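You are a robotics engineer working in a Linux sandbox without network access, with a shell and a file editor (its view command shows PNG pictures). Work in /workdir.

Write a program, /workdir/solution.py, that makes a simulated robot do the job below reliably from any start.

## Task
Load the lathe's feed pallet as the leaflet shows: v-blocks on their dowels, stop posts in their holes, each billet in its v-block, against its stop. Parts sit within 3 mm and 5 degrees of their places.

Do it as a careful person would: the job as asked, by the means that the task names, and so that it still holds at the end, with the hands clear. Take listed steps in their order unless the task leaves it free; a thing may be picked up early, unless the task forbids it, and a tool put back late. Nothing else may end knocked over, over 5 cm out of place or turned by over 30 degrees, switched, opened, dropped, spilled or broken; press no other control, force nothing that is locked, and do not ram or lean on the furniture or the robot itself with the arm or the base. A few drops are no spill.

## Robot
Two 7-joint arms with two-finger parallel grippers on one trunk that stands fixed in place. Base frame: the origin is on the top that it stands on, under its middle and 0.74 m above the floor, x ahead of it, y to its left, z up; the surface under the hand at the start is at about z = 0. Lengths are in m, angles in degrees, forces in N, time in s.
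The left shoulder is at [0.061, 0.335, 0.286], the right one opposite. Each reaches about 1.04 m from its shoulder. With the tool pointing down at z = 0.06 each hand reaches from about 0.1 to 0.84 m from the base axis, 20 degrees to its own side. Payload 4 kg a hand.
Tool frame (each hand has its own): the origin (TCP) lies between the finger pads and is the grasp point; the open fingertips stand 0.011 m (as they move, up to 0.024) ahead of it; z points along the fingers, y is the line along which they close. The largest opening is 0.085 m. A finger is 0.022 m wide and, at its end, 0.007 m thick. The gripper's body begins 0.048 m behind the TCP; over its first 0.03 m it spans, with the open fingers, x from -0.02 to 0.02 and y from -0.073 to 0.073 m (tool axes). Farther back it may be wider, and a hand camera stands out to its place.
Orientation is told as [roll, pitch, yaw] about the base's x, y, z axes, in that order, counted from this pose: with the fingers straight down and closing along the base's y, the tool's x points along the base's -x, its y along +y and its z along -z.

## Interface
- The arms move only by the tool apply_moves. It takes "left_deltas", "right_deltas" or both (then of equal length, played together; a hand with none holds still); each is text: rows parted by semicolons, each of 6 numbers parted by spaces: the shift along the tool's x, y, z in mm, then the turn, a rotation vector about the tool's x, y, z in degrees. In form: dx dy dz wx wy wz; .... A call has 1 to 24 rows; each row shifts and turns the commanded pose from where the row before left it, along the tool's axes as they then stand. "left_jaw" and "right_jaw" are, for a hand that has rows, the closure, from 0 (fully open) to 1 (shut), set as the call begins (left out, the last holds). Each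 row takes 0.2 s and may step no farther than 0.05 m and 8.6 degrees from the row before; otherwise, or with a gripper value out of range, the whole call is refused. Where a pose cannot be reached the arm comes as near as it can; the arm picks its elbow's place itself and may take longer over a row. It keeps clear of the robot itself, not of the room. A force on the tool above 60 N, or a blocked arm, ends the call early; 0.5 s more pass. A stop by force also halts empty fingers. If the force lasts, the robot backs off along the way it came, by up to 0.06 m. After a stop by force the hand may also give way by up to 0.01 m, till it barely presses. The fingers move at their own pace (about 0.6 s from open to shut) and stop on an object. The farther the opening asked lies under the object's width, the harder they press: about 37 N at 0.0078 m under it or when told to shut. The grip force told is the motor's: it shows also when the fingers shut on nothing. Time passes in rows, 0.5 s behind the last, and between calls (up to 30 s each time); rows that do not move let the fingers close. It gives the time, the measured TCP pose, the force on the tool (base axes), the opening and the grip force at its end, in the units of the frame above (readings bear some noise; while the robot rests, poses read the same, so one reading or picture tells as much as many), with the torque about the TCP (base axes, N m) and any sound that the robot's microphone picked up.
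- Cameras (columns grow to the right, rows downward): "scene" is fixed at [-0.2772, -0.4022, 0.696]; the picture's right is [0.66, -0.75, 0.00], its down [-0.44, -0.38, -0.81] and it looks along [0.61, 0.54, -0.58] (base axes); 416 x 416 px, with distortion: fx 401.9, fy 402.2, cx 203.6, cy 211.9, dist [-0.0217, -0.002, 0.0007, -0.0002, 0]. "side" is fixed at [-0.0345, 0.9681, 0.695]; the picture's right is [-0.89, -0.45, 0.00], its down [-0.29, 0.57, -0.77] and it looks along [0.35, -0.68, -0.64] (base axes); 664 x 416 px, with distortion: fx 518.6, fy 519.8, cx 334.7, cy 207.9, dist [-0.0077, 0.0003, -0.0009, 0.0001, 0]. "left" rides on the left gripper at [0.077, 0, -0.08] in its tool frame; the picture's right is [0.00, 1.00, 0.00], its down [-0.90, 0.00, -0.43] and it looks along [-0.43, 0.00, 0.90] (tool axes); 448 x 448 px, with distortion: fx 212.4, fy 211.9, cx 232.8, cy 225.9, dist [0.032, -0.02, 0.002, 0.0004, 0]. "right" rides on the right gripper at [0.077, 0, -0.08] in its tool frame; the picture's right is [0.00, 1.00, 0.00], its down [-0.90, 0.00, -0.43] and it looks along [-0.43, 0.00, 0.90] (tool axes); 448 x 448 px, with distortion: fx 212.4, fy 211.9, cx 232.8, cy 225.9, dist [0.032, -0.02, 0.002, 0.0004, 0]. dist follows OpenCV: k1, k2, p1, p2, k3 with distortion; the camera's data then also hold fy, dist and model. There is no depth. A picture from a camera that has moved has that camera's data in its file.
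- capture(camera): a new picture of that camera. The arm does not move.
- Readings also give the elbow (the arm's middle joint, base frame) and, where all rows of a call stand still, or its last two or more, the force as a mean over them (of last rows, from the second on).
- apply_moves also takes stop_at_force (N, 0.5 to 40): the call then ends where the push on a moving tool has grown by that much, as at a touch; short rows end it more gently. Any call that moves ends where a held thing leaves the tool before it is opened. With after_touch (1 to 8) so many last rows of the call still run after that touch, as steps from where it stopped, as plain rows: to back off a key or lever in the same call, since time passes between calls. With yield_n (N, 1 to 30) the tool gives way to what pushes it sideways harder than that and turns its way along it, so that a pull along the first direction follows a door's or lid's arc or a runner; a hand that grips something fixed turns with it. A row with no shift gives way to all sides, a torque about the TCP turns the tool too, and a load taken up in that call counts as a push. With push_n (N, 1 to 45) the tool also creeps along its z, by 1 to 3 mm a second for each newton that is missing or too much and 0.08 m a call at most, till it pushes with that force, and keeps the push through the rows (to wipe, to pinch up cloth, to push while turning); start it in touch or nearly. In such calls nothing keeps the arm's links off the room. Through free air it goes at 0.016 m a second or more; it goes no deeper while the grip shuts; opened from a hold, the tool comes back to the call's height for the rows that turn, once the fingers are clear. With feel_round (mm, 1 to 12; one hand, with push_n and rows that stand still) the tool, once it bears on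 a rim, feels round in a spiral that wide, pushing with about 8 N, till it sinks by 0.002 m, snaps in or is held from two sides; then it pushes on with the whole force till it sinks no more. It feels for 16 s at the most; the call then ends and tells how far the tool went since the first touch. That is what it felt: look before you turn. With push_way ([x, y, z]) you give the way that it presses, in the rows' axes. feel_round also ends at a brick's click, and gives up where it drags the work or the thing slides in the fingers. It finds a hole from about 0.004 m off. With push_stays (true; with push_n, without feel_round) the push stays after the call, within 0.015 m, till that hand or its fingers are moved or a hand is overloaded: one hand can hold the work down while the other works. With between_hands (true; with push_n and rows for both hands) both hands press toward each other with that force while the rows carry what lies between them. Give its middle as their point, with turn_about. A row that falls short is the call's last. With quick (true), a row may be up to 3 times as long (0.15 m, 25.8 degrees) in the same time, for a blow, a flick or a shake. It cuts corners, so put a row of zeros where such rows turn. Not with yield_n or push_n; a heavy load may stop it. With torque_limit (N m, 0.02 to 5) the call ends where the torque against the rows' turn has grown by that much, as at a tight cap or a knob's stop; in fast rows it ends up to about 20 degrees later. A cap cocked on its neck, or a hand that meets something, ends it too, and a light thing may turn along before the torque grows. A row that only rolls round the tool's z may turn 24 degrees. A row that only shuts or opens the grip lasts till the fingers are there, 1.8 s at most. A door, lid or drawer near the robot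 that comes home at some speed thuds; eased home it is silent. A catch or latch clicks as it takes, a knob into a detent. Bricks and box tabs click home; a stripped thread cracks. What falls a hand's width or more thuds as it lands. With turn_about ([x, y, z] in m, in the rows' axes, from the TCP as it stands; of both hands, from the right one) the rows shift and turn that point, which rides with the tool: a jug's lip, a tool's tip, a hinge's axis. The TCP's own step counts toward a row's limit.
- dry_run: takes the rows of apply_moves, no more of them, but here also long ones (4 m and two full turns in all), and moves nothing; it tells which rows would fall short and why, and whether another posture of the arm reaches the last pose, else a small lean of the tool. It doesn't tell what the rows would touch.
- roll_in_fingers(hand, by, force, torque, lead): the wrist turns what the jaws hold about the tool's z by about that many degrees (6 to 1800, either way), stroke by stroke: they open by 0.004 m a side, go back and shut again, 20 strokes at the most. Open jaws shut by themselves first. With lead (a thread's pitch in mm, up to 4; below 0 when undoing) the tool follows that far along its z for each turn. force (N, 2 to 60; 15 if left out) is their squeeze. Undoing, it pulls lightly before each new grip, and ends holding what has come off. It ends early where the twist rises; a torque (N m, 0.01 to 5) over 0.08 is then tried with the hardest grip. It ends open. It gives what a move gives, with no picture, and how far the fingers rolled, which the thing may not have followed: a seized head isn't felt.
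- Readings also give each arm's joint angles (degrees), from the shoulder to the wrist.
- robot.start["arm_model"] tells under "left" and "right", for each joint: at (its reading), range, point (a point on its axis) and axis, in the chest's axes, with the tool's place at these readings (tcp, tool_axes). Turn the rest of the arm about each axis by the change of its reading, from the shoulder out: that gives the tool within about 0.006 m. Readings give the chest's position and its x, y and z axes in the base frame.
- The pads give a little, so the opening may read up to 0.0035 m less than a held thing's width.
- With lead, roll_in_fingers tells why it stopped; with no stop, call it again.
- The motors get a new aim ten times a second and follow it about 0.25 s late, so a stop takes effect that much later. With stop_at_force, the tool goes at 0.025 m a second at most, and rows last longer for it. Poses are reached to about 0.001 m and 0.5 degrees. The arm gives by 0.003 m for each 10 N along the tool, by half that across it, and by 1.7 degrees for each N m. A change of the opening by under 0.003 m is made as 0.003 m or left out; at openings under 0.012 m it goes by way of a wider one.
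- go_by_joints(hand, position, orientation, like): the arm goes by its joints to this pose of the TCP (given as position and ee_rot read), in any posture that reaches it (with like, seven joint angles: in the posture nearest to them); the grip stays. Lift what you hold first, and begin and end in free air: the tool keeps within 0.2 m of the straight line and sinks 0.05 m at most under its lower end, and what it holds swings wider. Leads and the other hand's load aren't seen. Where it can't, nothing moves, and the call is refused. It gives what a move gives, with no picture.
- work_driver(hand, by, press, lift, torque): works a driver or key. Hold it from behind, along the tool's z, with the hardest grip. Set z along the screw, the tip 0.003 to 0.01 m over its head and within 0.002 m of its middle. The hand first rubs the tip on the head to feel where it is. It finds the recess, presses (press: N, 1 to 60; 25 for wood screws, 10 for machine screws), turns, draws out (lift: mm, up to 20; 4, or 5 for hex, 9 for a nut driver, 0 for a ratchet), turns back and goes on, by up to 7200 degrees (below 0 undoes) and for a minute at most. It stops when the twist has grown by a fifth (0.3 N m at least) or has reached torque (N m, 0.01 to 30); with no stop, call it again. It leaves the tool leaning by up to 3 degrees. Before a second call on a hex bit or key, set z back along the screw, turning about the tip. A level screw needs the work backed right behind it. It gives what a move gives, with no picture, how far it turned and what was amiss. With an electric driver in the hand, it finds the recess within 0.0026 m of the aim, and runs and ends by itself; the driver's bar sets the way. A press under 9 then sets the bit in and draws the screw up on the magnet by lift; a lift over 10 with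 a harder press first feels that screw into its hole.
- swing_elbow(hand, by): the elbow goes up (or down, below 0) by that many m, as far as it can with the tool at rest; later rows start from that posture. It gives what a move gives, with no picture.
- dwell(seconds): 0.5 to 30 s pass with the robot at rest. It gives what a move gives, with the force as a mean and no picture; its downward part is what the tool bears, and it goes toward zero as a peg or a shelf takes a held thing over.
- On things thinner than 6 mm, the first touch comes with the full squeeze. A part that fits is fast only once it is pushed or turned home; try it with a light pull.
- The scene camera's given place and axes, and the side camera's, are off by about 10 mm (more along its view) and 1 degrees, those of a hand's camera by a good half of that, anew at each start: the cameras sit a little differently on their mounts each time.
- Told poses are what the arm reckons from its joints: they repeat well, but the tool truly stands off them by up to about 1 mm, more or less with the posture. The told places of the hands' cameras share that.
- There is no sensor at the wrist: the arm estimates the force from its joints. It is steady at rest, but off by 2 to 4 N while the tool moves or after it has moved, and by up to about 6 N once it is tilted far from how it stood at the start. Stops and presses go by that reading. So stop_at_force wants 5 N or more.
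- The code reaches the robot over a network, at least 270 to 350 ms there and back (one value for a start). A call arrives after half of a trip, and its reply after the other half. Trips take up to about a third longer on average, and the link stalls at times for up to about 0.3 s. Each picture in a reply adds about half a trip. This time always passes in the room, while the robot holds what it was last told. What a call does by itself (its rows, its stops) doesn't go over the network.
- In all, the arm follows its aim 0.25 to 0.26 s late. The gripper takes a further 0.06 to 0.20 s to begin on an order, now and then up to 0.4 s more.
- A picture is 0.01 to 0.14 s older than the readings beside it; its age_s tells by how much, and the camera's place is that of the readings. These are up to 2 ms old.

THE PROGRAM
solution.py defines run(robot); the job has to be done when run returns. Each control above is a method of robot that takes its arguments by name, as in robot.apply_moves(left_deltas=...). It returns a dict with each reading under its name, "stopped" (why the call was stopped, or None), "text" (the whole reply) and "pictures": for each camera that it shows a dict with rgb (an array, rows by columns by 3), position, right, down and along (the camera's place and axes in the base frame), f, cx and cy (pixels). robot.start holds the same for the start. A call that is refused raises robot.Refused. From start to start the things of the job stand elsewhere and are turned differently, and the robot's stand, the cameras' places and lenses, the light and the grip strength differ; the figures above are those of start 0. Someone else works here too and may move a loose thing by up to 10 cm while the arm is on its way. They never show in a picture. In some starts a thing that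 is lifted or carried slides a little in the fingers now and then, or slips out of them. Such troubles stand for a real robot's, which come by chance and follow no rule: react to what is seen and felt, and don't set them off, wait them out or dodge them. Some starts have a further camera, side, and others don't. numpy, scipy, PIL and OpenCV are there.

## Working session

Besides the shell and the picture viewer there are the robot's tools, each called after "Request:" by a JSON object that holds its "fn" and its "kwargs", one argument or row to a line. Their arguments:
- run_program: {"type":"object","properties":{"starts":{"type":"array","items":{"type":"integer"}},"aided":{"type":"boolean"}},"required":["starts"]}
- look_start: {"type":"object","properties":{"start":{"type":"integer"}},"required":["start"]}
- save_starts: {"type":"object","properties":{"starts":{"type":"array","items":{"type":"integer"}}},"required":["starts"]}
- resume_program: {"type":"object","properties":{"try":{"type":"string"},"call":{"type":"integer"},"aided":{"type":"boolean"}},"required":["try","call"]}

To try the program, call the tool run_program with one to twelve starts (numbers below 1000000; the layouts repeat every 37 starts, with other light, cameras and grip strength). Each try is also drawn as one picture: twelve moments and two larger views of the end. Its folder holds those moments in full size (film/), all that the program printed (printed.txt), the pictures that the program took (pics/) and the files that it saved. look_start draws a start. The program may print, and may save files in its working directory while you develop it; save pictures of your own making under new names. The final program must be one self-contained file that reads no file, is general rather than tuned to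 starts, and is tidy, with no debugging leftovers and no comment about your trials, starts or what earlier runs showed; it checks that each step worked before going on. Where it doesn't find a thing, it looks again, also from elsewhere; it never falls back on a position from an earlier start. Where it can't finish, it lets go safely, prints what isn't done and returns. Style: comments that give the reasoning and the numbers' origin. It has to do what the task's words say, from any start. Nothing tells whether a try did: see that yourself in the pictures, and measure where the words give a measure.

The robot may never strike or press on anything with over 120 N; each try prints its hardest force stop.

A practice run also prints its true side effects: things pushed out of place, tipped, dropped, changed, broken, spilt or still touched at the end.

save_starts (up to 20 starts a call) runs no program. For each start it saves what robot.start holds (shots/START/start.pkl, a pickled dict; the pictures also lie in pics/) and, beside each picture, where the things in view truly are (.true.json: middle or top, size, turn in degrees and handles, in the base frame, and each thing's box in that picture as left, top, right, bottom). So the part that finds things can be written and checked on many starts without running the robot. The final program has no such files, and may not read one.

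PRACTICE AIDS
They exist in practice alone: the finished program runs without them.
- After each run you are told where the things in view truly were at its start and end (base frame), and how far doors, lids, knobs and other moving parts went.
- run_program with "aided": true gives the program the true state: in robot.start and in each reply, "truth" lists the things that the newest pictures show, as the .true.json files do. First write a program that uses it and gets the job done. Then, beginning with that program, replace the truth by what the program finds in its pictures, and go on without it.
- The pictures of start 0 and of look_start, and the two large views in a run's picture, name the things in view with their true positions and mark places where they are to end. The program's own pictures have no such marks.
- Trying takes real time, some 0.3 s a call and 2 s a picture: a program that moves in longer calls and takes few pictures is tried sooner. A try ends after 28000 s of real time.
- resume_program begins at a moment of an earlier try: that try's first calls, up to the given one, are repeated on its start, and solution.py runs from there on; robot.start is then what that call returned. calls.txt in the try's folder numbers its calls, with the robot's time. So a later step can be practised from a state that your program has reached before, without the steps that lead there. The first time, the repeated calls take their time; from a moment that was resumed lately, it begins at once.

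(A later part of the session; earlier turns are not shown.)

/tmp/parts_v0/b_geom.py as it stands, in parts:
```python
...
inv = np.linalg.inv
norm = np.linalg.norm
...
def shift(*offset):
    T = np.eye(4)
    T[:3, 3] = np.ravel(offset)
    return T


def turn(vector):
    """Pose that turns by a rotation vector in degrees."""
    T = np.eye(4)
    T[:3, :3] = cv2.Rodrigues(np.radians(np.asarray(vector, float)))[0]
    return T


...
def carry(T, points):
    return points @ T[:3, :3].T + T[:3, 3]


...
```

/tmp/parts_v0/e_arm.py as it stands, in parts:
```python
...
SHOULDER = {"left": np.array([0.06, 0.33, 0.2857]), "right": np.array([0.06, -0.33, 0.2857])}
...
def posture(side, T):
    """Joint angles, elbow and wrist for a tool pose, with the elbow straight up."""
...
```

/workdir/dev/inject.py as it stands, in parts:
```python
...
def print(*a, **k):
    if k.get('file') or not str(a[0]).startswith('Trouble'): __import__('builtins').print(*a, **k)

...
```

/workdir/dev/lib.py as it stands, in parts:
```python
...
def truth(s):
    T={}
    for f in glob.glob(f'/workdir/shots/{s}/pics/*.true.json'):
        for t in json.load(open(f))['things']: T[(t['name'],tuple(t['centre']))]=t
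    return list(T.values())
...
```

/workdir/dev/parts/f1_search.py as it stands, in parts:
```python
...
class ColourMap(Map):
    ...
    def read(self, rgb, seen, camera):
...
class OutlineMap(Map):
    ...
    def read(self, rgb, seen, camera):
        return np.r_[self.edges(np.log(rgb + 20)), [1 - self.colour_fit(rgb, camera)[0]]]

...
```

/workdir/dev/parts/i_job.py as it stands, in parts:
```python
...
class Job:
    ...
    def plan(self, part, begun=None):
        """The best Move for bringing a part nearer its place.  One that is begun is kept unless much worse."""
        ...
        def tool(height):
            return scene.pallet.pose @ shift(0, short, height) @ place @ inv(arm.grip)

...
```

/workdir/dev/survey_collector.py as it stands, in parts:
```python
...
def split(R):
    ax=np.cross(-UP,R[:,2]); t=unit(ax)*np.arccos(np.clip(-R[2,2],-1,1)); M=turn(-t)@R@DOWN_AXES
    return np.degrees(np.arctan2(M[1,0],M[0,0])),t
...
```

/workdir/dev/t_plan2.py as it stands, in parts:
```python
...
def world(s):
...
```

View /workdir/runs/049_start1115/film.png

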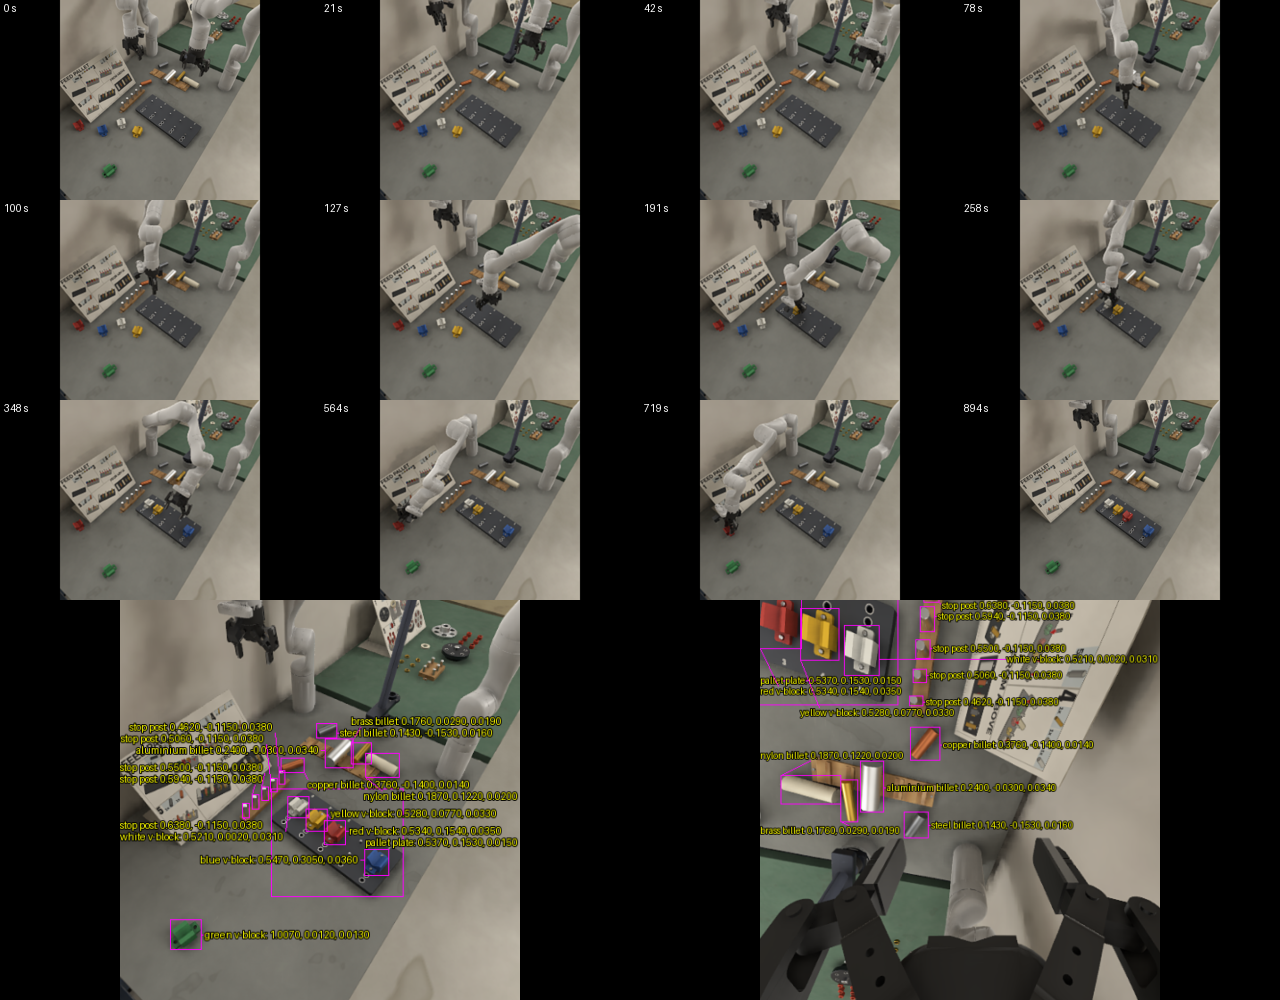

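```bash
cd /workdir && cat > /tmp/far.py <<'E'
exec(open('/workdir/dev/t_plan2.py').read().split("if __name__")[0])
for s in range(37):
    far=[(round(min(norm((np.array(t['centre'])-h)[:2]) for h in SHOULDER.values()),3),t['name'][:6]) for t in truth(s) if 'block' in t['name'] or 'billet' in t['name']]
    far=sorted([f for f in far if f[0]>.76],reverse=True)
    if far: print(s,far)
J=world(5); S=J.scene
for p in S.parts: p.pose=None; p.done=False
g=[p for p in S.parts if p.colour=='green'][0]
for xy in ((.968,.094),(.98,.07),(.99,.05),(1.0,.03),(1.007,.012),(1.02,.012)):
    g.pose=shift(*xy,0)@turn(-102*Z); t=time.time(); b=J.plan(g)
    print(xy,'%.3f'%min(norm((np.r_[xy,0]-h)[:2]) for h in SHOULDER.values()),b.cost,b.side,b.width,b.aside,b.drag, None if not b.side else (round(np.degrees(np.arccos(-b.tool[2,2]))),posture(b.side,b.tool)[0].round()),'%.1fs'%(time.time()-t))
print(S.bench, carry(inv(S.bench[0]),np.array([1.007,.012,0])))
E
python /tmp/far.py; awk '{printf "%s:%s:%s ", $1,$2,substr($4,1,3)}' runs/049_start1115/calls.txt | cut -d' ' -f150-308; ls runs/049_start1115/pics | grep png | tail -n +38 | tr '\n' ' '
```

```text
5 [(np.float64(0.938), 'green '), (np.float64(0.833), 'red v-'), (np.float64(0.8), 'blue v')]
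(0.968, 0.094) 0.938 14.987677434987301 left 0.048 True None (42, array([15., 84.,  0., 19.,  4., 35., -6.])) 0.9s
(0.98, 0.07) 0.956 16.554095584197665 left 0.048 True None (48, array([ 17.,  85.,   0.,  23.,   9.,  25., -11.])) 0.8s
(0.99, 0.05) 0.971 19.620915824439965 left 0.048 True None (55, array([ 18.,  85.,   0.,  26.,  22.,  14., -25.])) 0.9s
(1.0, 0.03) 0.987 24 left 0 None [2.4492936e-18 4.0000000e-02 0.0000000e+00] (53, array([ 19.,  85.,   0.,  21.,  11.,  21., 152.])) 13.2s
(1.007, 0.012) 0.999 inf None None None None None 11.6s
(1.02, 0.012) 1.011 inf None None None None None 14.4s
(array([[ 6.123234e-17,  1.000000e+00,  0.000000e+00,  5.500000e-01],
       [-1.000000e+00,  6.123234e-17,  0.000000e+00,  5.000000e-03],
       [ 0.000000e+00,  0.000000e+00,  1.000000e+00,  0.000000e+00],
       [ 0.000000e+00,  0.000000e+00,  0.000000e+00,  1.000000e+00]]), 0.4, 0.59) [-0.007  0.457  0.   ]
150:322.4:app 151:324.3:app 152:326.3:app 153:326.6:cap 154:328.2:app 155:347.6:app 156:349.2:swi 157:350.8:app 158:352.4:app 159:354.1:app 160:355.8:app 161:357.5:app 162:359.3:app 163:360.5:app 164:366.4:app 165:372.6:app 166:372.9:cap 167:390.0:app 168:394.8:app 169:395.1:cap 170:399.6:app 171:399.9:cap 172:404.5:app 173:404.9:cap 174:436.3:app 175:442.1:app 176:444.3:app 177:444.6:cap 178:449.1:app 179:449.5:cap 180:453.9:app 181:454.2:cap 182:480.2:app 183:486.0:app 184:488.2:app 185:488.5:cap 186:493.0:app 187:493.4:cap 188:497.8:app 189:498.2:cap 190:534.0:app 191:538.2:app 192:539.9:app 193:541.8:app 194:544.1:app 195:545.9:app 196:547.5:app 197:547.9:cap 198:550.6:app 199:550.9:cap 200:564.5:app 201:565.7:app 202:568.0:app 203:573.6:app 204:575.3:app 205:589.1:app 206:591.7:app 207:593.6:app 208:595.2:app 209:597.0:app 210:598.1:app 211:603.9:app 212:609.9:app 213:610.2:cap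 214:617.0:app 215:622.2:app 216:624.1:app 217:625.9:app 218:627.5:app 219:629.2:app 220:631.6:app 221:632.6:app 222:633.0:cap 223:635.7:app 224:637.3:app 225:639.0:app 226:640.6:app 227:642.3:app 228:643.3:app 229:649.9:app 230:655.1:app 231:655.5:cap 232:681.6:app 233:686.8:app 234:703.7:app 235:705.3:app 236:706.9:app 237:708.6:app 238:710.4:app 239:710.8:cap 240:712.6:app 241:712.9:cap 242:716.7:app 243:719.0:app 244:720.8:app 245:723.2:app 246:725.6:app 247:727.3:app 248:729.0:app 249:730.6:app 250:732.2:swi 251:733.3:app 252:733.6:cap 253:735.7:app 254:736.0:cap 255:737.6:app 256:740.0:app 257:742.0:app 258:744.1:app 259:744.4:cap 260:745.8:app 261:764.6:app 262:767.0:app 263:768.8:app 264:770.4:app 265:772.2:app 266:772.5:cap 267:774.5:app 268:776.1:app 269:777.8:app 270:779.4:app 271:780.5:app 272:780.8:cap 273:782.7:app 274:784.4:app 275:786.1:app 276:787.9:swi 277:789.5:app 278:790.6:app 279:790.9:cap 280:822.3:app 281:824.1:app 282:825.9:app 283:827.5:app 284:829.2:app 285:830.9:app 286:832.5:app 287:834.2:app 288:835.6:app 289:836.0:cap 290:837.9:app 291:839.5:app 292:841.3:app 293:842.9:app 294:844.0:app 295:844.3:cap 296:846.3:app 297:848.1:app 298:849.9:app 299:851.6:app 300:852.7:app 301:854.2:swi 302:854.6:cap 303:886.0:app 304:887.8:app 305:889.5:app 306:891.1:app 307:892.8:app 308:894.2:app
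207_left.png 209_left.png 214_left.png 216_left.png 218_left.png 223_left.png 225_left.png 227_left.png 236_right.png 238_right.png 254_left.png 264_right.png 273_left.png 282_right.png 284_right.png 296_right.png 298_right.png 303_right.png 311_right.png 317_right.png 324_right.png 335_right.png 341_right.png 348_right.png 
```

```bash
cd /workdir && cmp solution.py runs/049_start1107/solution.py && cmp solution.py dev/bak/final_049.py && echo "same file as in the last run"; grep -nE "truth|pickle|imwrite|\bopen\(|DEV OVERLAY|SPOIL" solution.py; grep -c "left the tool" runs/049_*/printed.txt | grep -v ":0"
```

```text
same file as in the last run
runs/049_start1107/printed.txt:2
runs/049_start1110/printed.txt:1
runs/049_start1133/printed.txt:1
runs/049_start1135/printed.txt:1
```

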